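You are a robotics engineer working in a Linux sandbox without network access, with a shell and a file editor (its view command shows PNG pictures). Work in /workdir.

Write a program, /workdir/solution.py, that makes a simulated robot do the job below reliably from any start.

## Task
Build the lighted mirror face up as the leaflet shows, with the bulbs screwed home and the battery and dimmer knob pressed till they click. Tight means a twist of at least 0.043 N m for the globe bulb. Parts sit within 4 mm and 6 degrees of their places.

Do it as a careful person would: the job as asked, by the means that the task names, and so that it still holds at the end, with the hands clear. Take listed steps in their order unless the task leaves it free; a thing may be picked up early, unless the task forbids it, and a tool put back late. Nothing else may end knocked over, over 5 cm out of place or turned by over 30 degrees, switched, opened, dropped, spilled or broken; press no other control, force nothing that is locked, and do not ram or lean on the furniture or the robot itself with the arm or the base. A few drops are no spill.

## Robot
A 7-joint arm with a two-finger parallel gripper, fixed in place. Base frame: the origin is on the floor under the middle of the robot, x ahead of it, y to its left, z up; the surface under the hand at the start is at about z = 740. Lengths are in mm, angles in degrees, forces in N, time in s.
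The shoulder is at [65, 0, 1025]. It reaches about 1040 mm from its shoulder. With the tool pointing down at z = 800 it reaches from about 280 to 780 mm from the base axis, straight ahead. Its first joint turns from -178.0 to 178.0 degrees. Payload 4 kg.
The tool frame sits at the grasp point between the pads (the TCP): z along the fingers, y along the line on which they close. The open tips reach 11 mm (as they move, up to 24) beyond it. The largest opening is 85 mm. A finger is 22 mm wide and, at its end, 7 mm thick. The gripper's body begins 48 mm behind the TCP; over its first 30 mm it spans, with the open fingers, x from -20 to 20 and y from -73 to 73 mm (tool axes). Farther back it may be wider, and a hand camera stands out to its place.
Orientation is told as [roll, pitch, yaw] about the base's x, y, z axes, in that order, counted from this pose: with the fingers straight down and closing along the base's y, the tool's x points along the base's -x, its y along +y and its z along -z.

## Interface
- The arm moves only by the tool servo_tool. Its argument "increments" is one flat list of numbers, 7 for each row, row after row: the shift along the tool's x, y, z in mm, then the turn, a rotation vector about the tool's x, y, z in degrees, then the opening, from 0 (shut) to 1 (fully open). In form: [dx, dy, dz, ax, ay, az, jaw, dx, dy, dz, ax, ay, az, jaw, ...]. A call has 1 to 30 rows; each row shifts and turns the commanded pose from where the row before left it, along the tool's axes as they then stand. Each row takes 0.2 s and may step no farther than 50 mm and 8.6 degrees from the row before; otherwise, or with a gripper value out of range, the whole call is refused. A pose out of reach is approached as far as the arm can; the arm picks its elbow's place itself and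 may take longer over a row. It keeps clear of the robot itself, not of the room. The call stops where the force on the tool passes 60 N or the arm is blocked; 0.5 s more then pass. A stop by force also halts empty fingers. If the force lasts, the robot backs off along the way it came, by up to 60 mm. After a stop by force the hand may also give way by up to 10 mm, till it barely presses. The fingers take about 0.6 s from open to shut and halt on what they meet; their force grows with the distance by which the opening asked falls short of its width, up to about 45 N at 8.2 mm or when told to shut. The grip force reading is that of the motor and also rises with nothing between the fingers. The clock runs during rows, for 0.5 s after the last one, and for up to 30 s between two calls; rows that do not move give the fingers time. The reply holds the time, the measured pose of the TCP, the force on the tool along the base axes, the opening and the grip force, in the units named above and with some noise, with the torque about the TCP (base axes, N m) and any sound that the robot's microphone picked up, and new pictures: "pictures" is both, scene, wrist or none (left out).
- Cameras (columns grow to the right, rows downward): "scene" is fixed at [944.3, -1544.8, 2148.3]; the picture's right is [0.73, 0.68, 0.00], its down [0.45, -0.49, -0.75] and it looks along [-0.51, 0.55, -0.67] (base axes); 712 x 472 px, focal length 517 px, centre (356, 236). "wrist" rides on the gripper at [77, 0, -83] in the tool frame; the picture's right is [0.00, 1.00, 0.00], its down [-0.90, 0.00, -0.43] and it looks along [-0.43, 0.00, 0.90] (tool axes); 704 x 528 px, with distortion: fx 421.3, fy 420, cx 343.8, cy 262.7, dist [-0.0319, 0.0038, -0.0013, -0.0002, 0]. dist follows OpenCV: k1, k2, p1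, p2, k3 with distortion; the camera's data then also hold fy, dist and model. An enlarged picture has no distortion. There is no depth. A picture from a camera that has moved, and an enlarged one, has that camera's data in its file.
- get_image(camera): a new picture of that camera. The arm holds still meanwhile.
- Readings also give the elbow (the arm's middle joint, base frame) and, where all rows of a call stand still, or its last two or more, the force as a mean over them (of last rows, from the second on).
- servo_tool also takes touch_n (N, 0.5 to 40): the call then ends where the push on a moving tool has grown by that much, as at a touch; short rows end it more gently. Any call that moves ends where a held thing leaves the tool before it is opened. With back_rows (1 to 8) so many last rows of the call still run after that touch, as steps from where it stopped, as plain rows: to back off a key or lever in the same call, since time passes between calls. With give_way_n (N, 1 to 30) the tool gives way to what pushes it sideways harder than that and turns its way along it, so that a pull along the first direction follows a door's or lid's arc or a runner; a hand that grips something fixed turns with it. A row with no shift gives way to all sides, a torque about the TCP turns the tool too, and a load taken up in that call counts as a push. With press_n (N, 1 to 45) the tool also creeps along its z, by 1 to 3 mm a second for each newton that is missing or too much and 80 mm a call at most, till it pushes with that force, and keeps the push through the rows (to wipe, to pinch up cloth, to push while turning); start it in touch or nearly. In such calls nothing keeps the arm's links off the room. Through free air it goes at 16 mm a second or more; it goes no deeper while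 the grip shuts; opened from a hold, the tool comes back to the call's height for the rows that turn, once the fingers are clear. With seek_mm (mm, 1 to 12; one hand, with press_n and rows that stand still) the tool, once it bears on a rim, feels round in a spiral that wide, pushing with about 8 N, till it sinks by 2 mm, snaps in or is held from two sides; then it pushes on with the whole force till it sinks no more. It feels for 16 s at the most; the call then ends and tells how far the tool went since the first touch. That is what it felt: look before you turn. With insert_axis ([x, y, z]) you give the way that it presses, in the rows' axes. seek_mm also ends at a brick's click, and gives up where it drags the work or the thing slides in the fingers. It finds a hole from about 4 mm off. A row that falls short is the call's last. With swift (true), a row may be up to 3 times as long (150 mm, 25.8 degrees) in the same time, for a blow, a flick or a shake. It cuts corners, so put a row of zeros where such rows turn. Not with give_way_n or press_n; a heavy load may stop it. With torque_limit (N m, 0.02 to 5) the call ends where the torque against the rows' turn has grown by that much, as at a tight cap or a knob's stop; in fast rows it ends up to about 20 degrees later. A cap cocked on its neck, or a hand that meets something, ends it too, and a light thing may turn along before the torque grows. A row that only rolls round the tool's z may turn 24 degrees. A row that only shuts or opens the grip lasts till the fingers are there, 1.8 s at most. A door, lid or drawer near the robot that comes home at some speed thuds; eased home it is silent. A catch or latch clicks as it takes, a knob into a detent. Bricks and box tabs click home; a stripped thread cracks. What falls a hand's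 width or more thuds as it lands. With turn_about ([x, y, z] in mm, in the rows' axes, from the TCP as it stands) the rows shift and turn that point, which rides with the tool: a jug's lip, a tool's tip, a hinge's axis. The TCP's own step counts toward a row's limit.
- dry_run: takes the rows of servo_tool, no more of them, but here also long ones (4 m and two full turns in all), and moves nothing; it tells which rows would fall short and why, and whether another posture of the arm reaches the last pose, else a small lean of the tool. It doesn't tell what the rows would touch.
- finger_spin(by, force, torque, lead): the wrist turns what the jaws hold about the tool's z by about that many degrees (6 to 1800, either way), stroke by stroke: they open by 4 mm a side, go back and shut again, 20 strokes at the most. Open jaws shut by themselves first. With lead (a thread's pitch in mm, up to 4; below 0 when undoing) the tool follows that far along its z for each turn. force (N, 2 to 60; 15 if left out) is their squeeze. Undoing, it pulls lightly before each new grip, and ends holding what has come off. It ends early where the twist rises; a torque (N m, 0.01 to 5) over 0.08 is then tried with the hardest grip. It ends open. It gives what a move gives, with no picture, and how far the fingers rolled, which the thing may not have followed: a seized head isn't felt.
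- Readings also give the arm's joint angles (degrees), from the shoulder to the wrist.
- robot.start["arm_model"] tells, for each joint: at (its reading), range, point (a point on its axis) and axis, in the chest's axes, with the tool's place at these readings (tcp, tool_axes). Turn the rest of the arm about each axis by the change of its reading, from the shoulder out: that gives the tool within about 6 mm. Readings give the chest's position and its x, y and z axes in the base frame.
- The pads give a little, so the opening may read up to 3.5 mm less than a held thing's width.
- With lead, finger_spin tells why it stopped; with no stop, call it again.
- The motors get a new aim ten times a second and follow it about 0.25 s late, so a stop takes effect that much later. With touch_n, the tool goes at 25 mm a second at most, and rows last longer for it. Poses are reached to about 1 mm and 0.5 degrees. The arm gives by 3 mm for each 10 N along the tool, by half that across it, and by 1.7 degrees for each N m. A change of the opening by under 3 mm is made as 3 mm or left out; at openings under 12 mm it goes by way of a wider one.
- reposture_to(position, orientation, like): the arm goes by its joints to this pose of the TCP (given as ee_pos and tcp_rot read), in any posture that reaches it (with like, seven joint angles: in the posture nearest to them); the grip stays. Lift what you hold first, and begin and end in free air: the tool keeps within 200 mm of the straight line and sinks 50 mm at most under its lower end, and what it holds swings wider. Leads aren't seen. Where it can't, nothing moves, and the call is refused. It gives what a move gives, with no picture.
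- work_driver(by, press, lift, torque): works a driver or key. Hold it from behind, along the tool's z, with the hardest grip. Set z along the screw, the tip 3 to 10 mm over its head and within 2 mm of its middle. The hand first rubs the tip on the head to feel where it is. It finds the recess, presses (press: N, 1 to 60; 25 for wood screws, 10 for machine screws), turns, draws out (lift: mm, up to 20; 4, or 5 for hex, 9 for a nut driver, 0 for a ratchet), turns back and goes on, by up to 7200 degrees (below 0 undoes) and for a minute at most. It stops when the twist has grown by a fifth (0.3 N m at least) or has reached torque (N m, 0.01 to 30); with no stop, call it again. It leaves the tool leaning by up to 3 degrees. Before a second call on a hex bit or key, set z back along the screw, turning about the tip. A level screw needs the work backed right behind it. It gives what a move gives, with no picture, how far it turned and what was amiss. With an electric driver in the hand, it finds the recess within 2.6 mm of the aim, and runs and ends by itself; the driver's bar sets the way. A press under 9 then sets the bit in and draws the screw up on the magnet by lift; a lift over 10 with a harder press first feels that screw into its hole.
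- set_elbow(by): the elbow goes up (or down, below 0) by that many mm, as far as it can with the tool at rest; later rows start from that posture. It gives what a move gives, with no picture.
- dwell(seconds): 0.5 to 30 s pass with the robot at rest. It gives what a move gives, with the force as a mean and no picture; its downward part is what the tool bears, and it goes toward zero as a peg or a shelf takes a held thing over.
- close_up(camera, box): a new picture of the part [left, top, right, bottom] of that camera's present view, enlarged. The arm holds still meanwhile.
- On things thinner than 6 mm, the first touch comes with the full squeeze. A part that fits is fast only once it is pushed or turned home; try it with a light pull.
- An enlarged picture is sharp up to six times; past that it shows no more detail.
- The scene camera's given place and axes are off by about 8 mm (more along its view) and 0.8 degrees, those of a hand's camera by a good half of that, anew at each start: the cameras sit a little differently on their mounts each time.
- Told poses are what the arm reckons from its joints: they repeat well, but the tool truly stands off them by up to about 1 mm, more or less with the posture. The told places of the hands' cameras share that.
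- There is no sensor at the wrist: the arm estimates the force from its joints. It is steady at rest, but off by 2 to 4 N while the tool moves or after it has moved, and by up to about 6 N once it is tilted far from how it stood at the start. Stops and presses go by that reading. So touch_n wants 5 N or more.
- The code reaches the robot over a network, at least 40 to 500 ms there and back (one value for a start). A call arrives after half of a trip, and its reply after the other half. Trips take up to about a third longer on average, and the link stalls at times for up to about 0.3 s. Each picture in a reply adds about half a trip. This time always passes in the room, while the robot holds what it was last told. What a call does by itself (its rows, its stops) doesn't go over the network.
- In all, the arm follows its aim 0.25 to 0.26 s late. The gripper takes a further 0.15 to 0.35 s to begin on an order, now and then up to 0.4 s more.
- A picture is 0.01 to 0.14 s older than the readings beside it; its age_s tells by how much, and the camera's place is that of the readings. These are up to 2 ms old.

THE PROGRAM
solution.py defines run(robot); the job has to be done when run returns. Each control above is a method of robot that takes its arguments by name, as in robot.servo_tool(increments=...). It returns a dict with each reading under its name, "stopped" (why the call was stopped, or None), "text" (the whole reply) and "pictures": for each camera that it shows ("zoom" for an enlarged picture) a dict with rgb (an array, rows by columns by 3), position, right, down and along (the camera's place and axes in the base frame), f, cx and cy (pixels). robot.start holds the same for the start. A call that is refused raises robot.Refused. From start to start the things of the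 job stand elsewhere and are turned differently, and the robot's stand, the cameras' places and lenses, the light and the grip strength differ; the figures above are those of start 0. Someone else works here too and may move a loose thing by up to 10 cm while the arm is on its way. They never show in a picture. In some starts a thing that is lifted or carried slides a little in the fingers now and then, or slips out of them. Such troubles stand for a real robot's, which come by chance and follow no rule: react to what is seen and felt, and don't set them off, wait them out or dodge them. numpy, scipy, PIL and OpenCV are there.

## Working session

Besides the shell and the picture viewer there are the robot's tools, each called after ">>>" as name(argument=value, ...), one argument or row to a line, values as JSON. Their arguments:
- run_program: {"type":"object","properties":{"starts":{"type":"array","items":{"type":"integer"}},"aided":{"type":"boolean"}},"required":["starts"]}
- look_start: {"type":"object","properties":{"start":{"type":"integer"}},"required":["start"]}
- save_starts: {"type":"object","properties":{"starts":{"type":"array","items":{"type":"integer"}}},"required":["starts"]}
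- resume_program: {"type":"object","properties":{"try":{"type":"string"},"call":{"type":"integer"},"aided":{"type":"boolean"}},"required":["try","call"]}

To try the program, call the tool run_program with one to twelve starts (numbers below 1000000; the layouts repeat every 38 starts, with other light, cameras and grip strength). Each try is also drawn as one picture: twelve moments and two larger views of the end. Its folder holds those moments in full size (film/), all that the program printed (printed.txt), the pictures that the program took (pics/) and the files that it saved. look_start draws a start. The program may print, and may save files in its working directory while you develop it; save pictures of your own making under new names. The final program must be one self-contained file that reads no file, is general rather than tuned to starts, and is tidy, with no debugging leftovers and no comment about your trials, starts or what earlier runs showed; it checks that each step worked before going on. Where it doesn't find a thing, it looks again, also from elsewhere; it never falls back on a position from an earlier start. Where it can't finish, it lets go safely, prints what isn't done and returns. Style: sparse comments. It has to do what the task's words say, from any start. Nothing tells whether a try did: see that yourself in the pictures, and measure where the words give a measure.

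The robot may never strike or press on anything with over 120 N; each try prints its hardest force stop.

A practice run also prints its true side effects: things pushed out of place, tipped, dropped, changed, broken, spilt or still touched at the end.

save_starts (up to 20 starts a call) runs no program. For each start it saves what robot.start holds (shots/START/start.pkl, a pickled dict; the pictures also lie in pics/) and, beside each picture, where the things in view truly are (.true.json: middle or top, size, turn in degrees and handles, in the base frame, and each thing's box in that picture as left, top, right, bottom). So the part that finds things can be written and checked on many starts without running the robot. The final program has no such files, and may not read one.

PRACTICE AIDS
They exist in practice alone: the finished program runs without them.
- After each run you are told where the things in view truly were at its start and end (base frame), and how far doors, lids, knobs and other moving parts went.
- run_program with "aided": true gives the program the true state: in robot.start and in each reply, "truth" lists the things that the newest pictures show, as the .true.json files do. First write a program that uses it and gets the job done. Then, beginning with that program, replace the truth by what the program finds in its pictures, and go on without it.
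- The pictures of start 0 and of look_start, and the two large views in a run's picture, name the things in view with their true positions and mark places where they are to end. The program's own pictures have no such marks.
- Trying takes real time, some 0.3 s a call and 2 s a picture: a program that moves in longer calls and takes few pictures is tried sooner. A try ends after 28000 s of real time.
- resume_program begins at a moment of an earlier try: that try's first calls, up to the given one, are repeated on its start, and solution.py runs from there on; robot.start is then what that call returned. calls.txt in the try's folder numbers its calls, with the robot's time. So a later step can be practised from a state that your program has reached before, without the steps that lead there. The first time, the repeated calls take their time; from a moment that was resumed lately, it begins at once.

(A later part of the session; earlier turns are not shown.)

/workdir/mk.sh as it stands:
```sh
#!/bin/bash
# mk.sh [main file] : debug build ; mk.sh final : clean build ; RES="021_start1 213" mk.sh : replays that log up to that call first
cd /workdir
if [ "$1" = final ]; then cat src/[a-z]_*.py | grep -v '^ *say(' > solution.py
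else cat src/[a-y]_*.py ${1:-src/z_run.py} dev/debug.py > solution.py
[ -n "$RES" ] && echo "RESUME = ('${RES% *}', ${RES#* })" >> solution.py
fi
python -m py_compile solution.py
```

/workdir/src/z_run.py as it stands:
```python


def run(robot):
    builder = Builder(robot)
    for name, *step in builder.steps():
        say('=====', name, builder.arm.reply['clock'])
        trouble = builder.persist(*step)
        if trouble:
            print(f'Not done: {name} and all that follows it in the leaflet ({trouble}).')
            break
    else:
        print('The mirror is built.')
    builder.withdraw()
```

View /tmp/a.png

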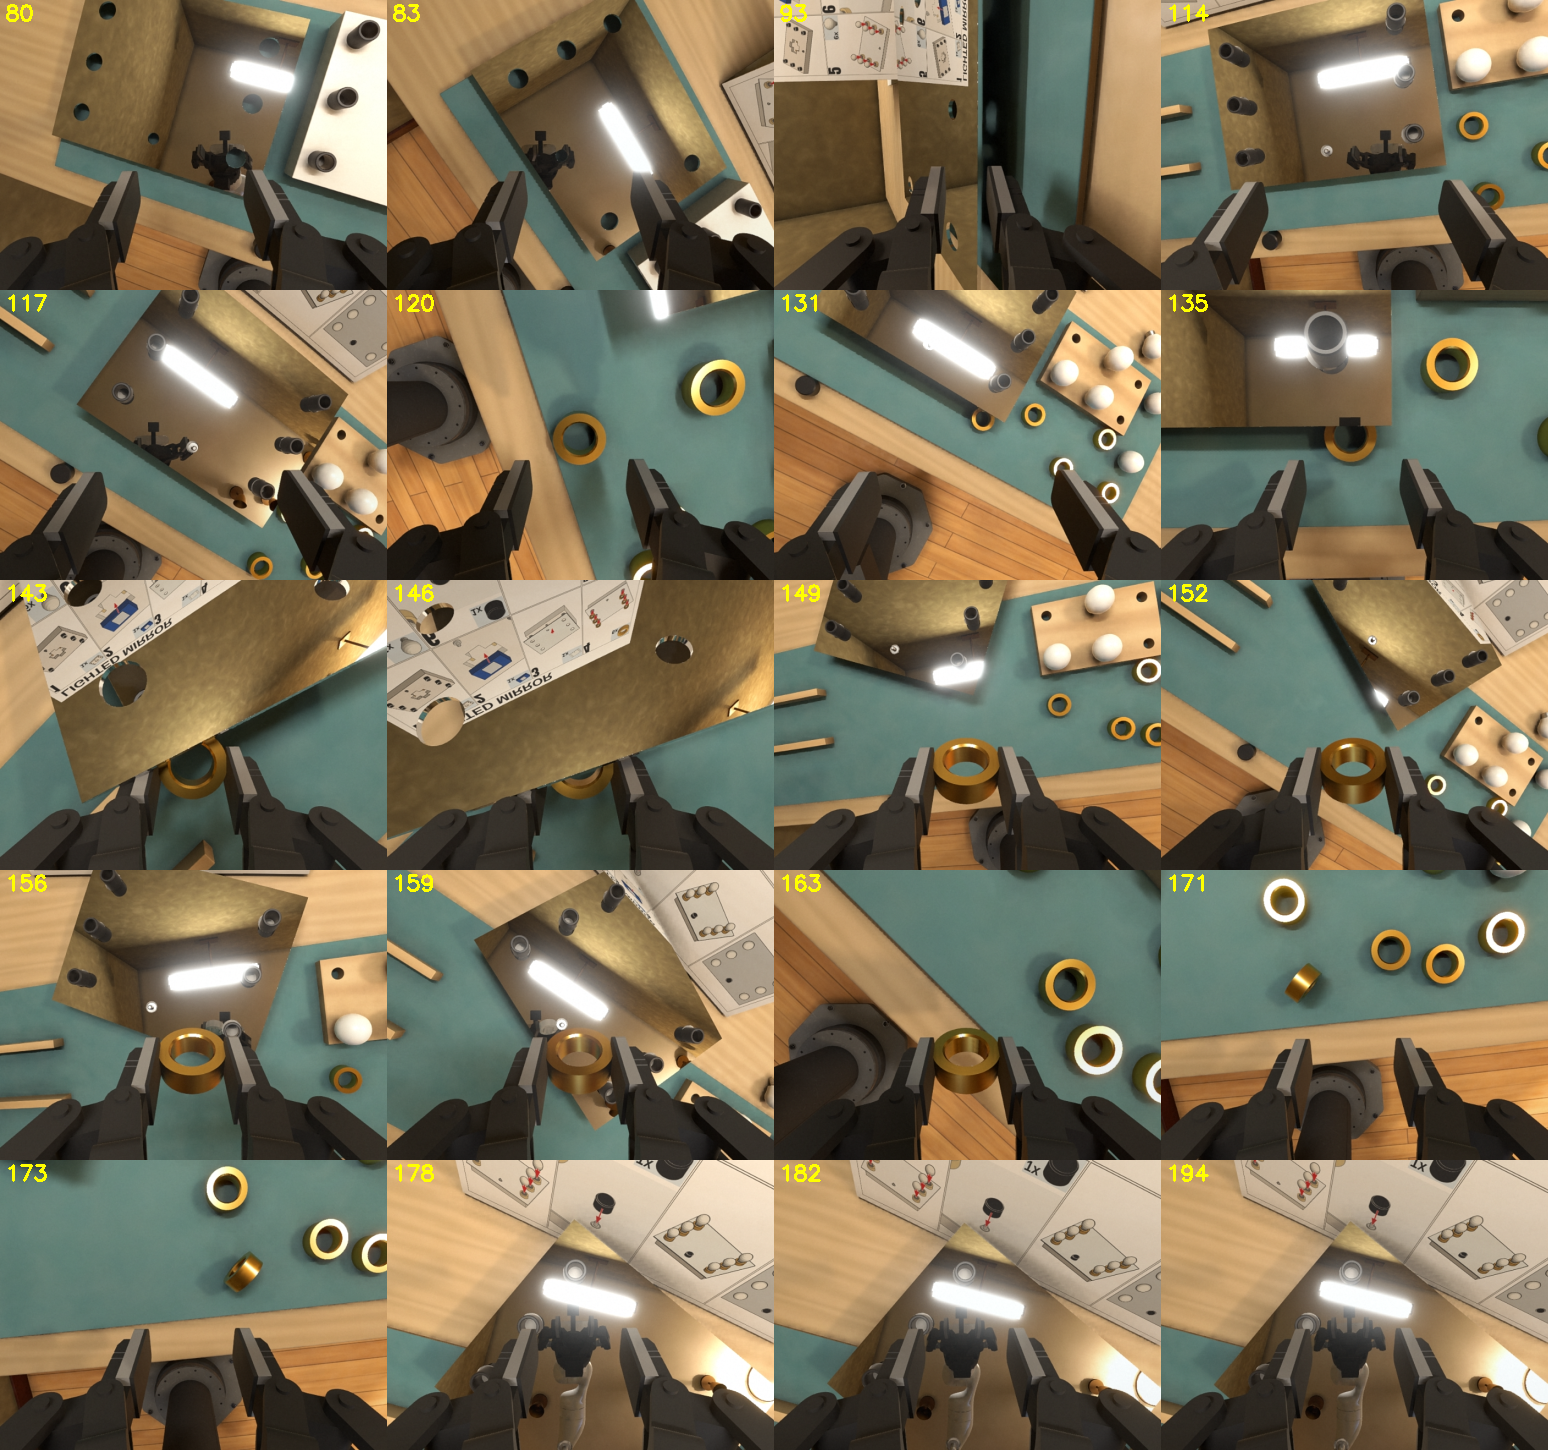

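```bash
cd /workdir && ./mk.sh && sed -n 40,80p dev/debug.py && cat dev/inc.sh dev/calls.py
```

```text
    where = f"{th.shape.name}@{np.round(self.frame.local(th.pose.p)).astype(int)} t{angle(th.pose.R[:, 2], Z):.0f}"
    t = min([t for t in TRUTH if t['name'].endswith(key)], key=lambda t: norm(c - t['centre']), default=None)
    if t is None or norm(c - t['centre']) > 30: return where
    return where + f"/{t['tilt']} err{np.round(c - t['centre'], 1)}" + (f" yaw{wrap(2 * (bearing(th.pose.R[:, 0]) - t['yaw'])) / 2:.1f}" if key in ('pack', 'pane') else '')
Bench.told = _told
#!/bin/bash
for d in /workdir/runs/${1}_start${2:-*}; do echo "== $(basename $d) $(tail -1 $d/log.txt | cut -c1-40)"
grep -E "TROUBLE|NO ROUTE|REPLAN|PROBED|SOUGHT|REACH|REFUSED|probe|pane plan|drag |gone|cocked|HEARD|STOPPED" $d/log.txt | grep -v "heard: snap'\]$" | grep -v "STOPPED stopped in row [0-9]*: it sank" | sed 's/stopped in row [0-9]*: //; s/; the commanded pose is now the measured one//' | cut -c1-150 | awk '{k=$0; sub(/^\[[0-9]+\] /,"",k); if (k!=p) print; p=k}' | head -${3:-25}; done
import pickle,sys,numpy as np
np.set_printoptions(suppress=True,precision=1,linewidth=200)
st,C=pickle.load(open(f'/workdir/runs/{sys.argv[1]}/calls.pkl','rb'))
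for i in range(int(sys.argv[2])-1,int(sys.argv[3])):
    n,k,o,who=C[i]
    if n=='dry_run' and len(sys.argv)<5: continue
    ks={a:b for a,b in k.items() if a not in('increments','camera')}
    if o is None: print(i+1,n,'refused'); continue
    if n in('get_image','dry_run'): print(i+1,n,who[-3:-1],o['text'][:200] if n=='dry_run' else ''); continue
    print(i+1,n,who[-4:-1],len(k.get('increments',[]))//7,ks,o['clock'],o['ee_pos'],o['tcp_rot'],'F',o['wrist_force'],'M',o['moment'],'w',o['grip_width'],(o['stopped'] or '')[:70],[l for l in o['text'].split('\n') if 'heard' in l], o['joint angles'] if len(sys.argv)>4 else '')
```

>>> run_program(
  starts=[120],
  aided=true,
)

```text
start 120: the program ran to its end; ended at 1326 s after 504 calls; force stops 0; side effects: none; picture: runs/039_start120/film.png
truly, at the start (base frame, mm): mirror housing middle [400.0, 542.0, 777.0], turned -45.0 degrees; mirror pane middle [174.0, 733.0, 771.0], turned -45.0 degrees; trim ring middle [482.0, 361.0, 753.0], turned -45.0 degrees; trim ring middle [599.0, 286.0, 753.0], turned 162.0 degrees; trim ring middle [584.0, 194.0, 753.0], turned 156.0 degrees; trim ring middle [421.0, 289.0, 753.0], turned 103.0 degrees; trim ring middle [508.0, 263.0, 753.0], turned -42.0 degrees; trim ring middle [530.0, 217.0, 753.0], turned -45.0 degrees; battery pack middle [342.0, 395.0, 754.0], turned 118.0 degrees; globe bulb middle [531.0, 411.0, 775.0], turned -45.0 degrees; globe bulb middle [581.0, 361.0, 775.0], turned -45.0 degrees; globe bulb middle [716.0, 322.0, 763.0], turned -60.0 degrees; globe bulb middle [736.0, 422.0, 756.0], turned 43.0 degrees; globe bulb middle [630.0, 411.0, 775.0], turned -45.0 degrees; globe bulb middle [637.0, 232.0, 762.0], turned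 -13.0 degrees; black dimmer knob middle [176.0, 486.0, 748.0], turned 149.0 degrees
truly, at the end (base frame, mm): mirror housing middle [400.0, 541.0, 777.0], turned -45.0 degrees; mirror pane middle [400.0, 542.0, 787.0], turned -46.0 degrees; trim ring middle [474.0, 467.0, 796.0], turned 45.0 degrees; trim ring middle [426.0, 418.0, 796.0], turned 72.0 degrees; trim ring middle [278.0, 568.0, 796.0], turned -29.0 degrees; trim ring middle [375.0, 663.0, 796.0], turned 57.0 degrees; trim ring middle [326.0, 616.0, 796.0], turned 153.0 degrees; trim ring middle [522.0, 514.0, 796.0], turned 140.0 degrees; globe bulb middle [523.0, 515.0, 821.0], turned 60.0 degrees; globe bulb middle [326.0, 616.0, 821.0], turned 63.0 degrees; globe bulb middle [426.0, 419.0, 821.0], turned -55.0 degrees; globe bulb middle [278.0, 568.0, 821.0], turned 139.0 degrees; globe bulb middle [474.0, 467.0, 821.0], turned -28.0 degrees; globe bulb middle [375.0, 664.0, 821.0], turned -150.0 degrees; black dimmer knob middle [348.0, 489.0, 797.0], turned 74.0 degrees; project board middle [375.0, 517.0, 755.0], turned -45.0 degrees
The mirror is built.
```

```bash
cd /workdir
dev/inc.sh 039; grep -n "=====" runs/039_start120/log.txt | head -6; python dev/calls.py 039_start120 95 115
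cat > solution.py <<'E'
def run(robot):
    print(robot.start['text'][:700])
    r = robot.get_image(camera='scene')
    for t in r['truth']:
        if 'bulb' not in t['name']:
            print(t['name'], t['centre'], t.get('yaw'), t.get('tilt'))
E
```

```text
== 039_start120 [504] real time 1909.03 cpu 98.81
[74] pane plan -30 15
[85] probe 0.19 [-0.08 -0.13 -0.11] [ 0.24 -0.24 -0.08]
[243] STOPPED the torque grew by the amount asked
[412] PROBED [ 1.21 -0.52 -0.91] False [0.9, -1.3, -1.2]
1:[0] ===== finding the kit 0.0
23:[36] ===== the battery 39.6
44:[64] ===== the pane 102.2
59:[97] ===== ring 1 163.7
70:[116] ===== ring 2 189.7
81:[135] ===== ring 3 218.1
96 servo_tool ['look', 'follow', 'move'] 6 {} 163.7 [315.7, 488.8, 970.7] [9.3, 23.3, -96.2] F [1.8, 0.8, -1.0] M [-0.08, 0.2, 0.03] w 85.1  [] 
97 get_image ['overviews', 'look'] 
99 servo_tool ['pick', 'follow', 'move'] 10 {} 168.3 [416.1, 275.8, 815.4] [-0.2, 11.9, -105.0] F [0.0, 2.3, -0.6] M [-0.49, 0.2, -0.03] w 50.5  [] 
100 get_image ['pick', 'grasp'] 
101 servo_tool ['grasp', 'follow', 'move'] 1 {} 169.4 [416.8, 281.0, 799.7] [0.3, 12.2, -104.9] F [0.8, 2.5, 0.7] M [-0.41, 0.14, 0.0] w 50.5  [] 
102 servo_tool ['pick', 'grasp', 'move'] 6 {'touch_n': 8} 171.3 [419.2, 286.4, 772.3] [0.3, 12.2, -104.9] F [-0.1, 0.4, -0.5] M [0.03, 0.03, -0.01] w 50.5  [] 
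103 servo_tool ['grasp', 'grip', 'stay'] 1 {} 173.2 [419.6, 286.3, 772.5] [0.3, 12.2, -104.9] F [-0.8, 0.7, -0.8] M [-0.01, -0.14, -0.13] w 35.0  [] 
104 servo_tool ['carry', 'follow', 'move'] 4 {} 174.6 [419.8, 286.0, 818.0] [0.3, 12.2, -104.9] F [1.4, 1.9, -2.1] M [-0.33, 0.26, 0.05] w 35.0  [] 
106 servo_tool ['carry', 'follow', 'move'] 12 {} 178.6 [308.0, 626.8, 872.6] [-0.1, 12.2, -150.0] F [1.1, 1.0, -0.9] M [-0.17, 0.15, -0.03] w 35.0  [] 
107 get_image ['install', 'insert'] 
109 servo_tool ['carry', 'follow', 'move'] 2 {} 181.3 [369.2, 663.4, 862.8] [0.2, 10.7, -150.3] F [0.1, -0.1, -0.2] M [-0.09, 0.0, 0.03] w 35.0  [] 
110 get_image ['install', 'insert'] 
111 servo_tool ['carry', 'follow', 'move'] 2 {} 184.2 [369.8, 663.5, 846.7] [0.2, 10.3, -149.8] F [1.1, 1.9, -0.1] M [-0.28, 0.17, -0.03] w 35.0  [] 
112 servo_tool ['carry', 'follow', 'move'] 2 {} 185.2 [370.0, 662.7, 838.6] [0.2, 10.8, -149.8] F [0.7, 2.1, -0.9] M [-0.33, 0.08, 0.04] w 35.0  [] 
113 servo_tool ['install', 'insert', 'move'] 7 {'touch_n': 7} 187.2 [369.3, 663.2, 818.3] [0.6, 10.4, -150.2] F [1.1, 1.1, 0.1] M [-0.25, 0.09, 0.03] w 35.0  [] 
114 servo_tool ['release', 'grip', 'stay'] 1 {} 188.3 [369.4, 663.2, 818.4] [0.6, 10.4, -150.2] F [1.1, 1.0, 0.2] M [-0.24, 0.1, 0.04] w 44.8  [] 
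115 servo_tool ['release', 'back_off', 'move'] 4 {} 189.7 [361.4, 658.8, 862.8] [0.6, 10.5, -150.2] F [-0.1, 1.4, -0.9] M [-0.28, -0.09, 0.14] w 44.8  [] 
```

>>> resume_program(
  try="runs/038_start120",
  call=101,
  aided=true,
)

```text
start 120: the program ran to its end; ended at 158 s after 1 calls; force stops 0; side effects: none; picture: runs/040_start120/film.png
truly, at the start (base frame, mm): mirror housing middle [400.0, 542.0, 777.0], turned -45.0 degrees; mirror pane middle [174.0, 733.0, 771.0], turned -45.0 degrees; trim ring middle [482.0, 361.0, 753.0], turned -45.0 degrees; trim ring middle [599.0, 286.0, 753.0], turned 162.0 degrees; trim ring middle [584.0, 194.0, 753.0], turned 156.0 degrees; trim ring middle [421.0, 289.0, 753.0], turned 103.0 degrees; trim ring middle [508.0, 263.0, 753.0], turned -42.0 degrees; trim ring middle [530.0, 217.0, 753.0], turned -45.0 degrees; battery pack middle [342.0, 395.0, 754.0], turned 118.0 degrees; globe bulb middle [531.0, 411.0, 775.0], turned -45.0 degrees; globe bulb middle [581.0, 361.0, 775.0], turned -45.0 degrees; globe bulb middle [716.0, 322.0, 763.0], turned -60.0 degrees; globe bulb middle [736.0, 422.0, 756.0], turned 43.0 degrees; globe bulb middle [630.0, 411.0, 775.0], turned -45.0 degrees; globe bulb middle [637.0, 232.0, 762.0], turned -13.0 degrees; black dimmer knob middle [176.0, 486.0, 748.0], turned 149.0 degrees
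truly, at the end (base frame, mm): mirror housing middle [400.0, 542.0, 777.0], turned -45.0 degrees; mirror pane middle [400.0, 543.0, 787.0], turned -45.0 degrees; trim ring middle [482.0, 361.0, 753.0], turned -45.0 degrees; trim ring middle [599.0, 286.0, 753.0], turned 162.0 degrees; trim ring middle [584.0, 194.0, 753.0], turned 156.0 degrees; trim ring middle [421.0, 289.0, 753.0], turned 103.0 degrees; trim ring middle [508.0, 263.0, 753.0], turned -42.0 degrees; trim ring middle [530.0, 217.0, 753.0], turned -45.0 degrees; globe bulb middle [531.0, 411.0, 775.0], turned -45.0 degrees; globe bulb middle [581.0, 361.0, 775.0], turned -45.0 degrees; globe bulb middle [716.0, 322.0, 763.0], turned -60.0 degrees; globe bulb middle [736.0, 422.0, 756.0], turned 43.0 degrees; globe bulb middle [630.0, 411.0, 775.0], turned -45.0 degrees; globe bulb middle [637.0, 232.0, 762.0], turned -13.0 degrees; project board middle [376.0, 517.0, 755.0], turned -45.0 degrees
clock: 158.0
ee_pos: [425.4, 280.7, 801.0]
tcp_rot: [-0.2, 11.6, -59.9]
wrist_force: [0.1, 1.2, -0.5]
moment: [-0.17, -0.09, -0.03]
grip_width: 50.5
gripper_force: 0.0
joint angles: [6.5, 45.3, -36.3, 102.1, 20.8, 40.1, 70.2]
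elbow: [355.1, 27.0, 1324.0]
joints allow a turn about the tool's z of: [320.0, -140.0]
chest position: [0.1, -0.1, 1025.0]
chest axes: [[1.0, 0.0, 0.0], [0.0, 1.0, 0.0], [0.0, 0.0, 1.0]]
mirror housing [400.0, 542.0, 777.0] -45.0 0
mirror pane [400.0, 543.0, 787.0] -45.0 0
trim ring [482.0, 361.0, 753.0] -45.0 0
trim ring [599.0, 286.0, 753.0] 162.0 0
trim ring [584.0, 194.0, 753.0] 156.0 0
trim ring [421.0, 289.0, 753.0] 103.0 0
trim ring [508.0, 263.0, 753.0] -42.0 0
trim ring [530.0, 217.0, 753.0] -45.0 0
battery pack [408.0, 550.0, 776.0] 135.0 0
black dimmer knob [176.0, 486.0, 748.0] 149.0 0
```

>>> resume_program(
  try="runs/038_start120",
  call=104,
  aided=true,
)

```text
start 120: the program ran to its end; ended at 163 s after 1 calls; force stops 0; side effects: glo ring3 is still touched; picture: runs/041_start120/film.png
truly, at the start (base frame, mm): mirror housing middle [400.0, 542.0, 777.0], turned -45.0 degrees; mirror pane middle [174.0, 733.0, 771.0], turned -45.0 degrees; trim ring middle [482.0, 361.0, 753.0], turned -45.0 degrees; trim ring middle [599.0, 286.0, 753.0], turned 162.0 degrees; trim ring middle [584.0, 194.0, 753.0], turned 156.0 degrees; trim ring middle [421.0, 289.0, 753.0], turned 103.0 degrees; trim ring middle [508.0, 263.0, 753.0], turned -42.0 degrees; trim ring middle [530.0, 217.0, 753.0], turned -45.0 degrees; battery pack middle [342.0, 395.0, 754.0], turned 118.0 degrees; globe bulb middle [531.0, 411.0, 775.0], turned -45.0 degrees; globe bulb middle [581.0, 361.0, 775.0], turned -45.0 degrees; globe bulb middle [716.0, 322.0, 763.0], turned -60.0 degrees; globe bulb middle [736.0, 422.0, 756.0], turned 43.0 degrees; globe bulb middle [630.0, 411.0, 775.0], turned -45.0 degrees; globe bulb middle [637.0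, 232.0, 762.0], turned -13.0 degrees; black dimmer knob middle [176.0, 486.0, 748.0], turned 149.0 degrees
truly, at the end (base frame, mm): mirror housing middle [400.0, 542.0, 777.0], turned -45.0 degrees; mirror pane middle [400.0, 543.0, 787.0], turned -45.0 degrees; trim ring middle [482.0, 361.0, 753.0], turned -45.0 degrees; trim ring middle [599.0, 286.0, 753.0], turned 162.0 degrees; trim ring middle [584.0, 194.0, 753.0], turned 156.0 degrees; trim ring middle [420.0, 289.0, 797.0], turned 103.0 degrees; trim ring middle [508.0, 263.0, 753.0], turned -42.0 degrees; trim ring middle [530.0, 217.0, 753.0], turned -45.0 degrees; globe bulb middle [531.0, 411.0, 775.0], turned -45.0 degrees; globe bulb middle [581.0, 361.0, 775.0], turned -45.0 degrees; globe bulb middle [716.0, 322.0, 763.0], turned -60.0 degrees; globe bulb middle [736.0, 422.0, 756.0], turned 43.0 degrees; globe bulb middle [630.0, 411.0, 775.0], turned -45.0 degrees; globe bulb middle [637.0, 232.0, 762.0], turned -13.0 degrees; project board middle [376.0, 517.0, 755.0], turned -45.0 degrees
clock: 163.1
ee_pos: [421.6, 286.9, 817.3]
tcp_rot: [0.2, 12.2, -60.4]
wrist_force: [0.4, 1.6, -1.8]
moment: [-0.09, -0.01, -0.08]
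grip_width: 33.8
gripper_force: 24.4
joint angles: [6.1, 43.5, -37.6, 102.1, 19.6, 41.1, 69.7]
elbow: [346.1, 24.0, 1333.0]
joints allow a turn about the tool's z of: [310.0, -140.0]
chest position: [0.1, -0.1, 1025.0]
chest axes: [[1.0, 0.0, 0.0], [0.0, 1.0, 0.0], [0.0, 0.0, 1.0]]
mirror housing [400.0, 542.0, 777.0] -45.0 0
mirror pane [400.0, 543.0, 787.0] -45.0 0
trim ring [482.0, 361.0, 753.0] -45.0 0
trim ring [599.0, 286.0, 753.0] 162.0 0
trim ring [584.0, 194.0, 753.0] 156.0 0
trim ring [420.0, 289.0, 797.0] 103.0 0
trim ring [508.0, 263.0, 753.0] -42.0 0
trim ring [530.0, 217.0, 753.0] -45.0 0
project board [376.0, 517.0, 755.0] -45.0 0
```

>>> resume_program(
  try="runs/038_start120",
  call=106,
  aided=true,
)

```text
start 120: the program ran to its end; ended at 165 s after 1 calls; force stops 0; side effects: none; picture: runs/042_start120/film.png
truly, at the start (base frame, mm): mirror housing middle [400.0, 542.0, 777.0], turned -45.0 degrees; mirror pane middle [174.0, 733.0, 771.0], turned -45.0 degrees; trim ring middle [482.0, 361.0, 753.0], turned -45.0 degrees; trim ring middle [599.0, 286.0, 753.0], turned 162.0 degrees; trim ring middle [584.0, 194.0, 753.0], turned 156.0 degrees; trim ring middle [421.0, 289.0, 753.0], turned 103.0 degrees; trim ring middle [508.0, 263.0, 753.0], turned -42.0 degrees; trim ring middle [530.0, 217.0, 753.0], turned -45.0 degrees; battery pack middle [342.0, 395.0, 754.0], turned 118.0 degrees; globe bulb middle [531.0, 411.0, 775.0], turned -45.0 degrees; globe bulb middle [581.0, 361.0, 775.0], turned -45.0 degrees; globe bulb middle [716.0, 322.0, 763.0], turned -60.0 degrees; globe bulb middle [736.0, 422.0, 756.0], turned 43.0 degrees; globe bulb middle [630.0, 411.0, 775.0], turned -45.0 degrees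; globe bulb middle [637.0, 232.0, 762.0], turned -13.0 degrees; black dimmer knob middle [176.0, 486.0, 748.0], turned 149.0 degrees
truly, at the end (base frame, mm): mirror housing middle [400.0, 542.0, 777.0], turned -45.0 degrees; mirror pane middle [400.0, 543.0, 787.0], turned -45.0 degrees; trim ring middle [482.0, 361.0, 753.0], turned -45.0 degrees; trim ring middle [599.0, 286.0, 753.0], turned 162.0 degrees; trim ring middle [584.0, 194.0, 753.0], turned 156.0 degrees; trim ring middle [400.0, 377.0, 753.0], turned 78.0 degrees; trim ring middle [508.0, 263.0, 753.0], turned -42.0 degrees; trim ring middle [530.0, 217.0, 753.0], turned -45.0 degrees; globe bulb middle [531.0, 411.0, 775.0], turned -45.0 degrees; globe bulb middle [581.0, 361.0, 775.0], turned -45.0 degrees; globe bulb middle [716.0, 322.0, 763.0], turned -60.0 degrees; globe bulb middle [736.0, 422.0, 756.0], turned 43.0 degrees; globe bulb middle [630.0, 411.0, 775.0], turned -45.0 degrees; globe bulb middle [637.0, 232.0, 762.0], turned -13.0 degrees; black dimmer knob middle [176.0, 486.0, 748.0], turned 149.0 degrees; project board middle [376.0, 517.0, 755.0], turned -45.0 degrees
clock: 164.8
ee_pos: [380.9, 406.6, 887.2]
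tcp_rot: [-0.2, 8.9, -92.1]
wrist_force: [0.4, 1.2, -0.2]
moment: [-0.2, -0.03, -0.04]
grip_width: 28.9
gripper_force: 0.0
joint angles: [31.8, 35.6, -25.8, 92.8, 12.6, 47.8, 27.7]
elbow: [270.1, 123.0, 1369.0]
joints allow a turn about the tool's z of: [260.0, -190.0]
chest position: [0.1, -0.1, 1025.0]
chest axes: [[1.0, 0.0001, 0.0], [-0.0001, 1.0, 0.0], [0.0, 0.0, 1.0]]
stopped in row 5: the held thing left the tool; the commanded pose is now the measured one
mirror housing [400.0, 542.0, 777.0] -45.0 0
mirror pane [400.0, 543.0, 787.0] -45.0 0
trim ring [482.0, 361.0, 753.0] -45.0 0
trim ring [599.0, 286.0, 753.0] 162.0 0
trim ring [584.0, 194.0, 753.0] 156.0 0
trim ring [400.0, 377.0, 753.0] 78.0 0
trim ring [508.0, 263.0, 753.0] -42.0 0
trim ring [530.0, 217.0, 753.0] -45.0 0
project board [376.0, 517.0, 755.0] -45.0 0
mirror leaflet [553.0, 753.0, 873.0] -45.0 0
```

```bash
cd /workdir && cp /tmp/final_v6.py solution.py
grep -h "" /dev/null; for f in runs/03[0-9]_*/log.txt; do grep -E "TROUBLE" $f | sed "s|^|$(basename $(dirname $f)) |"; done | cut -c1-170 | grep -vE "no way|pane is not down" | head -90; ls runs/03[0-9]_*/log.txt | wc -l
```

```text
030_start0 [514] TROUBLE install the housing was not found again
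030_start0 [551] TROUBLE install the housing was not found again
030_start0 [588] TROUBLE install the housing was not found again
030_start0 [625] TROUBLE install the housing was not found again
030_start0 [662] TROUBLE install the housing was not found again
030_start0 [699] TROUBLE install the housing was not found again
030_start0 [736] TROUBLE install the housing was not found again
030_start0 [773] TROUBLE install the housing was not found again
030_start2 [102] TROUBLE fit_pane the bulb is not where it was
030_start2 [177] TROUBLE install the ring is not where it was
030_start2 [473] TROUBLE fit_bulb the housing was not found again
030_start2 [494] TROUBLE fit_bulb the housing was not found again
030_start2 [515] TROUBLE fit_bulb the housing was not found again
030_start2 [536] TROUBLE fit_bulb the housing was not found again
030_start2 [557] TROUBLE fit_bulb the housing was not found again
030_start2 [578] TROUBLE fit_bulb the housing was not found again
030_start2 [599] TROUBLE fit_bulb the housing was not found again
030_start2 [620] TROUBLE fit_bulb the housing was not found again
030_start20 [237] TROUBLE fit_pane the bulb is not where it was
030_start22 [552] TROUBLE install the housing was not found again
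030_start22 [589] TROUBLE install the housing was not found again
030_start22 [626] TROUBLE install the housing was not found again
030_start22 [663] TROUBLE install the housing was not found again
030_start22 [700] TROUBLE install the housing was not found again
030_start22 [737] TROUBLE install the housing was not found again
030_start22 [774] TROUBLE install the housing was not found again
030_start22 [811] TROUBLE install the housing was not found again
030_start24 [86] TROUBLE install the battery did not click
030_start24 [113] TROUBLE install the battery did not click
030_start24 [140] TROUBLE install the battery did not click
030_start24 [167] TROUBLE install the battery did not click
030_start24 [194] TROUBLE install the battery did not click
030_start24 [221] TROUBLE install the battery did not click
030_start24 [264] TROUBLE install the battery did not click
030_start24 [291] TROUBLE install the battery did not click
030_start33 [345] TROUBLE fit_bulb the bulb did not go in
030_start33 [600] TROUBLE fit_bulb the housing was not found again
030_start33 [621] TROUBLE fit_bulb the housing was not found again
030_start33 [642] TROUBLE fit_bulb the housing was not found again
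030_start33 [663] TROUBLE fit_bulb the housing was not found again
030_start33 [684] TROUBLE fit_bulb the housing was not found again
030_start33 [705] TROUBLE fit_bulb the housing was not found again
030_start33 [726] TROUBLE fit_bulb the housing was not found again
030_start33 [747] TROUBLE fit_bulb the housing was not found again
030_start36 [124] TROUBLE install the ring is not where it was
033_start22 [84] TROUBLE fit_pane a pose was out of reach
033_start22 [102] TROUBLE fit_pane the pane was not found again
033_start22 [115] TROUBLE fit_pane the pane was not found again
033_start22 [128] TROUBLE fit_pane the pane was not found again
033_start22 [141] TROUBLE fit_pane the pane was not found again
033_start22 [154] TROUBLE fit_pane the pane was not found again
033_start22 [167] TROUBLE fit_pane the pane was not found again
033_start22 [180] TROUBLE fit_pane the pane was not found again
034_start20 [497] TROUBLE fit_bulb the bulb is not where it was
034_start22 [344] TROUBLE install the ring is not where it was
034_start24 [145] TROUBLE install the ring is not where it was
034_start35 [145] TROUBLE install the ring is not where it was
035_start77 [143] TROUBLE install the ring is not where it was
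035_start84 [215] TROUBLE fit_bulb a pose was out of reach
035_start84 [489] TROUBLE install the knob is not where it was
035_start96 [147] TROUBLE fit_pane the bulb is not where it was
036_start102 [147] TROUBLE install Trouble('a pose was out of reach') 
036_start102 [169] TROUBLE install Trouble('the ring is not where it was') 
036_start102 [183] TROUBLE install Trouble('a pose was out of reach') 
036_start102 [207] TROUBLE install Trouble('a pose was out of reach') 
036_start102 [232] TROUBLE install Trouble('a pose was out of reach') 
036_start102 [256] TROUBLE install Trouble('a pose was out of reach') 
036_start102 [281] TROUBLE install Trouble('a pose was out of reach') 
036_start102 [305] TROUBLE install Trouble('a pose was out of reach') 
036_start104 [161] TROUBLE install Trouble('the ring is not where it was') 
036_start91 [146] TROUBLE fit_pane Trouble('the pane could not be taken where it was seen') 
036_start92 [419] TROUBLE fit_bulb Trouble('the bulb is not where it was') 
036_start92 [671] TROUBLE fit_bulb Trouble('the bulb is not where it was') 
036_start93 [521] TROUBLE fit_bulb Trouble('the bulb is not in its place') 
036_start95 [122] TROUBLE install Trouble('the ring was not gripped') 
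036_start95 [395] TROUBLE fit_bulb Trouble('the fingers were stopped on their way to the bulb') 
036_start95 [415] TROUBLE fit_bulb Trouble('the fingers were stopped on their way to the bulb') 
036_start95 [435] TROUBLE fit_bulb Trouble('the fingers were stopped on their way to the bulb') 
036_start95 [455] TROUBLE fit_bulb Trouble('the fingers were stopped on their way to the bulb') 
036_start95 [475] TROUBLE fit_bulb Trouble('the fingers were stopped on their way to the bulb') 
036_start95 [495] TROUBLE fit_bulb Trouble('the fingers were stopped on their way to the bulb') 
036_start95 [515] TROUBLE fit_bulb Trouble('the fingers were stopped on their way to the bulb') 
036_start95 [535] TROUBLE fit_bulb Trouble('the fingers were stopped on their way to the bulb') 
036_start97 [48] TROUBLE explore Trouble('the tray was not found') 
036_start97 [205] TROUBLE install Trouble('a pose was out of reach') 
036_start97 [239] TROUBLE install Trouble('a pose was out of reach') 
036_start97 [269] TROUBLE install Trouble('the ring was not gripped') 
036_start97 [334] TROUBLE install Trouble('stopped in row 4: the held thing left the tool; the commanded pose is now the measured one') 
036_start97 [360] TROUBLE install Trouble('the ring is not where it was') 
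036_start97 [442] TROUBLE install Trouble('the fingers were stopped on their way to the ring') 
69
```

```bash
cd /workdir && cat dev/scene.py dev/lib.py dev/grab.py | head -80; ls data data/scenes | head -70; nproc
```

```text
"""offline Builders from stored scenes: data/scenes/N.pkl = dict(things=[(name,p,R)], cam, start)"""
__name__='x'; exec(open('/workdir/dev/grab.py').read())
import os
Bench.told=lambda s,t:f"{t.shape.name}@{np.round(s.frame.local(t.pose.p)).astype(int)} t{angle(t.pose.R[:, 2], Z):.0f}"
def store(run):
    def hook(ns):
        def f(s,*a,**k):
            c=s.camera; os.makedirs('/workdir/data/scenes',exist_ok=True)
            pickle.dump(dict(things=[(t.shape.name,t.pose.p.copy(),t.pose.R.copy()) for t in s.things],cam=(c.mount.p,c.mount.R,c.correction.p,c.correction.R)),open(f"/workdir/data/scenes/{run.split('start')[1]}.pkl",'wb')); raise SystemExit
        ns['Builder'].install=f
    replay(run,hook)
def scene(n):
    d=pickle.load(open(f'/workdir/data/scenes/{n}.pkl','rb')); th=[Thing(globals()[t[0].upper()],Pose(t[1],t[2])) for t in d['things']]
    b=Builder.__new__(Builder); b.things=th; b.housing=th[0]; b.table=th[0].pose.p[2]-46; b.tray=th[1]; b.frame=Pose(th[0].pose.p-46*Z,th[0].pose.R)
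    b.loose=[t for t in th if t.shape in KIT]; b.pane=[t for t in th if t.shape is PANE][0]; b.built=[]; b.held=None; b.dropped=False; b.blocked=[]
    b.tray.pose=Pose((*b.tray.pose.p[:2],b.table+21),turn(bearing(b.tray.pose.R[:,0])*Z)); b.things[2].pose=b.tray.pose; b.pane.pose=Pose((*b.pane.pose.p[:2],b.table+33),turn(bearing(b.pane.pose.R[:,0])*Z))
    c=d['cam']; b.camera=Camera(Pose(c[0],c[1])); b.camera.correction=Pose(c[2],c[3])
    return b
import glob, pickle, time, sys
for f in sorted(glob.glob('/workdir/src/[a-y]_*.py')): exec(compile(open(f).read(), f, 'exec'))
np.set_printoptions(suppress=True, precision=2, linewidth=170)
def load(s):
    d = pickle.load(open(f'/workdir/data/set{s}.pkl', 'rb')); st = d['start']
    class Rb: start = st
    cam = Camera(Arm(Rb).pose.inverse() @ camera_pose(st['pictures']['wrist'])); V = {}
    for n, (p, w) in d['views'].items():
        p['rgb'] = cv2.imdecode(p['rgb'], 1); V[n] = View(p, cam, w)
    return d, V, cam, Pose(*d['H'])
def draw(v, things, others=(), k=2, box=None):
    im = v.rgb[:, :, ::-1].copy(); im[~v.clear] = im[~v.clear] // 2 + np.array([60, 0, 60], np.uint8)
    im = cv2.resize(im, None, fx=k, fy=k, interpolation=cv2.INTER_CUBIC)
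    for t in things:
        for p in v.project(t.pose(shown(t, v, others)[:, 0])): cv2.circle(im, tuple(np.round(((p + .5) * k - .5) * 8).astype(int)), 9, (0, 0, 255), -1, cv2.LINE_AA, 3)
    if box is not None:
        c = ((v.project(box[0]) + .5) * k).astype(int); r = int(box[1]); im = cv2.copyMakeBorder(im, 900, 900, 900, 900, 0); c = np.clip(c + 900, r, 9000); im = im[c[1] - r:c[1] + r, c[0] - r:c[0] + r]
    return im
def sheet(ims, cols, out='/tmp/a.png'):
    ims = list(ims)
    while len(ims) % cols: ims.append(ims[0] * 0)
    cv2.imwrite(out, np.vstack([np.hstack(ims[i:i + cols]) for i in range(0, len(ims), cols)]))
def calibrated(s):
    d, V, cam, H = load(s); h = Thing(HOUSING, H.moved(786 * Z)); vs = [V[n] for n in V if n[0] in 'fc']
    fit(h, vs, 10, (.01, .01, 3), reach=6, free_camera=True); a = fit(h, vs, 10, (.01, .01, 3), reach=2, free_camera=True)
    cam.doubt = .8
    for v in V.values(): v.mask_fingers(.8)
    return d, V, cam, H, h, a
class Replay:
    """feeds recorded replies back, so that explore() can be re-run offline"""
    class Refused(Exception): pass
    def __init__(s, folder):
        s.start, s.calls = pickle.load(open(f'/workdir/runs/{folder}/calls.pkl', 'rb')); s.i = 0
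    def reply(s, i):
        o = dict(s.calls[i][2]); o['pictures'] = {n: {**p, 'rgb': cv2.imdecode(p['rgb'], 1)} for n, p in o['pictures'].items()}; return o
    def view(s, i, cam):
        w = next(c[2]['grip_width'] for c in s.calls[i::-1] if c[2] and 'grip_width' in c[2])
        return View(s.reply(i)['pictures']['wrist'], cam, w)
    def __getattr__(s, name):
        def call(**k):
            assert s.calls[s.i][0] == name, (s.i, name, s.calls[s.i][0]); s.i += 1
            if s.calls[s.i - 1][2] is None: raise s.Refused()
            return s.reply(s.i - 1)
        return call
def say(*a): print(*[round(float(x), 2) if isinstance(x, (float, np.floating)) else x for x in a])
def rebind(things):
    for t in things: t.shape = globals()[t.shape.name.upper()]
def compare(th, T):
    key = {'battery': 'pack'}.get(th.shape.name, th.shape.name); c = th.pose((0, 0, -8 * (th.shape is BULB)))
    t = min([t for t in T if t['name'].endswith(key)], key=lambda t: norm(c - t['centre']), default=None)
    if t is None: return 'no truth'
    return f"{th.shape.name} err {np.round(c - t['centre'], 1)} tilt {angle(th.pose.R[:, 2], Z):.0f}/{t['tilt']}" + (f" yaw {wrap(2 * (bearing(th.pose.R[:, 0]) - t['yaw'])) / 2:.1f}" if key == 'pack' else '')
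def replay(folder, hook=None, stop=None):
    """re-run that try's own solution.py offline; hook(ns) may patch it"""
    src = open(f'/workdir/runs/{folder}/solution.py').read().split('import pickle, sys, time, traceback')[0]
    ns = {}; exec(src, ns); r = Replay(folder); ns['say'] = lambda *a: None; ns['Bench'].told = lambda s, t: ''; ns['replay'] = r
    if hook: hook(ns)
    try: ns['run'](r)
    except (SystemExit, IndexError): pass
    return ns
"""grab.py run method : replays a run and stores the state at each call of that Builder method in /tmp/grab_RUN.pkl"""
exec(open('/workdir/dev/lib.py').read())
data:
ex22.pkl
ex24.pkl
ex33.pkl
grab_024_start1_track.pkl
grab_024_start24_track.pkl
grab_030_start0_track.pkl
grab_030_start33_track.pkl
grab_034_start20_shift.pkl
grab_034_start22_track.pkl
grab_036_start92_drag.pkl
grab_036_start92_take_stock.pkl
grab_036_start93_pick.pkl
grab_036_start95_pick.pkl
scenes
set1.pkl
set24.pkl
set7.pkl
track21.pkl

data/scenes:
0.pkl
1.pkl
10.pkl
11.pkl
12.pkl
13.pkl
14.pkl
15.pkl
16.pkl
17.pkl
18.pkl
19.pkl
2.pkl
20.pkl
21.pkl
22.pkl
23.pkl
24.pkl
25.pkl
26.pkl
27.pkl
28.pkl
29.pkl
3.pkl
30.pkl
31.pkl
32.pkl
33.pkl
34.pkl
35.pkl
36.pkl
37.pkl
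4.pkl
5.pkl
6.pkl
7.pkl
8.pkl
9.pkl
2
```

```bash
cd /workdir && for f in runs/03[4-9]_*/log.txt; do grep -E "left the tool|slipped|HEARD.*(thud|clatter|fall)" $f | grep -v STOPPED | sed "s|^|$(basename $(dirname $f)) |"; done | cut -c1-130; dev/inc.sh 037 93 12; dev/inc.sh 037 97 12; cat dev/grab.py | head -30; tail -14 src/z_run.py
```

```text
036_start97 [334] TROUBLE install Trouble('stopped in row 4: the held thing left the tool; the commanded pose is now the measured 
037_start93 [226] TROUBLE install Trouble('stopped in row 4: the held thing left the tool; the commanded pose is now the measured 
037_start97 [200] HEARD ['heard: thud']
037_start97 [200] TROUBLE install Trouble('stopped in row 5: the held thing left the tool; the commanded pose is now the measured 
== 037_start93 [521] real time 2957.78 cpu 93.68
[102] pane plan -45 25
[113] probe 0.91 [ 0.85 -0.24 -0.22] [0.36 1.48 2.75]
[125] TROUBLE fit_pane Trouble('the pane is not down on the housing') 
[136] pane plan -45 25
[147] probe 0.3 [-0.19  0.14 -0.19] [ 0.46  0.48 -0.65]
[226] STOPPED the held thing left the tool
[226] TROUBLE install Trouble('the held thing left the tool') 
== 037_start97 [843] real time 3353.92 cpu 103.4
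[48] TROUBLE explore Trouble('the tray was not found') 
[124] pane plan -30 15
[135] probe 0.65 [-0.39  0.05 -0.52] [ 0.24 -0.04  0.54]
[158] REPLAN
[158] TROUBLE install Trouble('no way to put the ring in its place') 
[200] STOPPED the held thing left the tool
[200] HEARD ['heard: thud']
[200] TROUBLE install Trouble('the held thing left the tool') 
[317] TROUBLE fit_bulb Trouble('the bulb has moved') 
[325] NO ROUTE bulb@[255   1  42] t0/0 err[-0.7 -1.6 -0.9] [ 0.25 -0.   -0.97] -49.45 73.37
[421] STOPPED the torque grew by the amount asked
[439] NO ROUTE bulb@[325   2  43] t0/0 err[-0.  -0.8 -0.2] [-0.13  0.22 -0.97] -89.97 53.39
"""grab.py run method : replays a run and stores the state at each call of that Builder method in /tmp/grab_RUN.pkl"""
exec(open('/workdir/dev/lib.py').read())
def grab(run, method, keep=lambda *a: True):
    REC=[]
    def hook(ns):
        old=getattr(ns['Builder'],method)
        def f(s,*a,**k):
            r=ns['replay']; T=r.calls[r.i-1][2].get('truth') or []
            vs=[v for x in a if isinstance(x,list) for v in x if isinstance(v,ns['View'])]
            ts=[x for x in a if isinstance(x,ns['Thing'])]
            idx=[next(i for i in range(r.i-1,-1,-1) if r.calls[i][0]=='get_image' and np.allclose(r.calls[i][2]['pictures']['wrist']['position'],v.told.p)) for v in vs]
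            pk=lambda t:(t.shape.name,t.pose.p.copy(),t.pose.R.copy())
            c=s.camera
            REC.append(dict(i=r.i,things=[pk(t) for t in s.things],built=[s.things.index(t) for t in s.built],args=[pk(t) for t in ts],views=idx,T=T,cam=(c.mount.p,c.mount.R,c.correction.p,c.correction.R),held=s.held and pk(s.held)))
            return old(s,*a,**k)
        setattr(ns['Builder'],method,f)
    replay(run,hook); pickle.dump(REC,open(f'/workdir/data/grab_{run}_{method}.pkl','wb')); return REC
def unpack(r,rec):
    c=rec['cam']; cam=Camera(Pose(c[0],c[1])); cam.correction=Pose(c[2],c[3]); cam.doubt=.6
    mk=lambda t:Thing(globals()[t[0].upper()],Pose(t[1],t[2]))
    return [mk(t) for t in rec['things']],[mk(t) for t in rec['args']],[r.view(i,cam) for i in rec['views']]
if __name__=='__main__' and len(sys.argv)>2: print(len(grab(sys.argv[1],sys.argv[2])))


def run(robot):
    builder = Builder(robot)
    for name, *step in builder.steps():
        say('=====', name, builder.arm.reply['clock'])
        trouble = builder.persist(*step)
        if trouble:
            print(f'Not done: {name} and all that follows it in the leaflet ({trouble}).')
            break
    else:
        print('The mirror is built.')
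    builder.withdraw()
```

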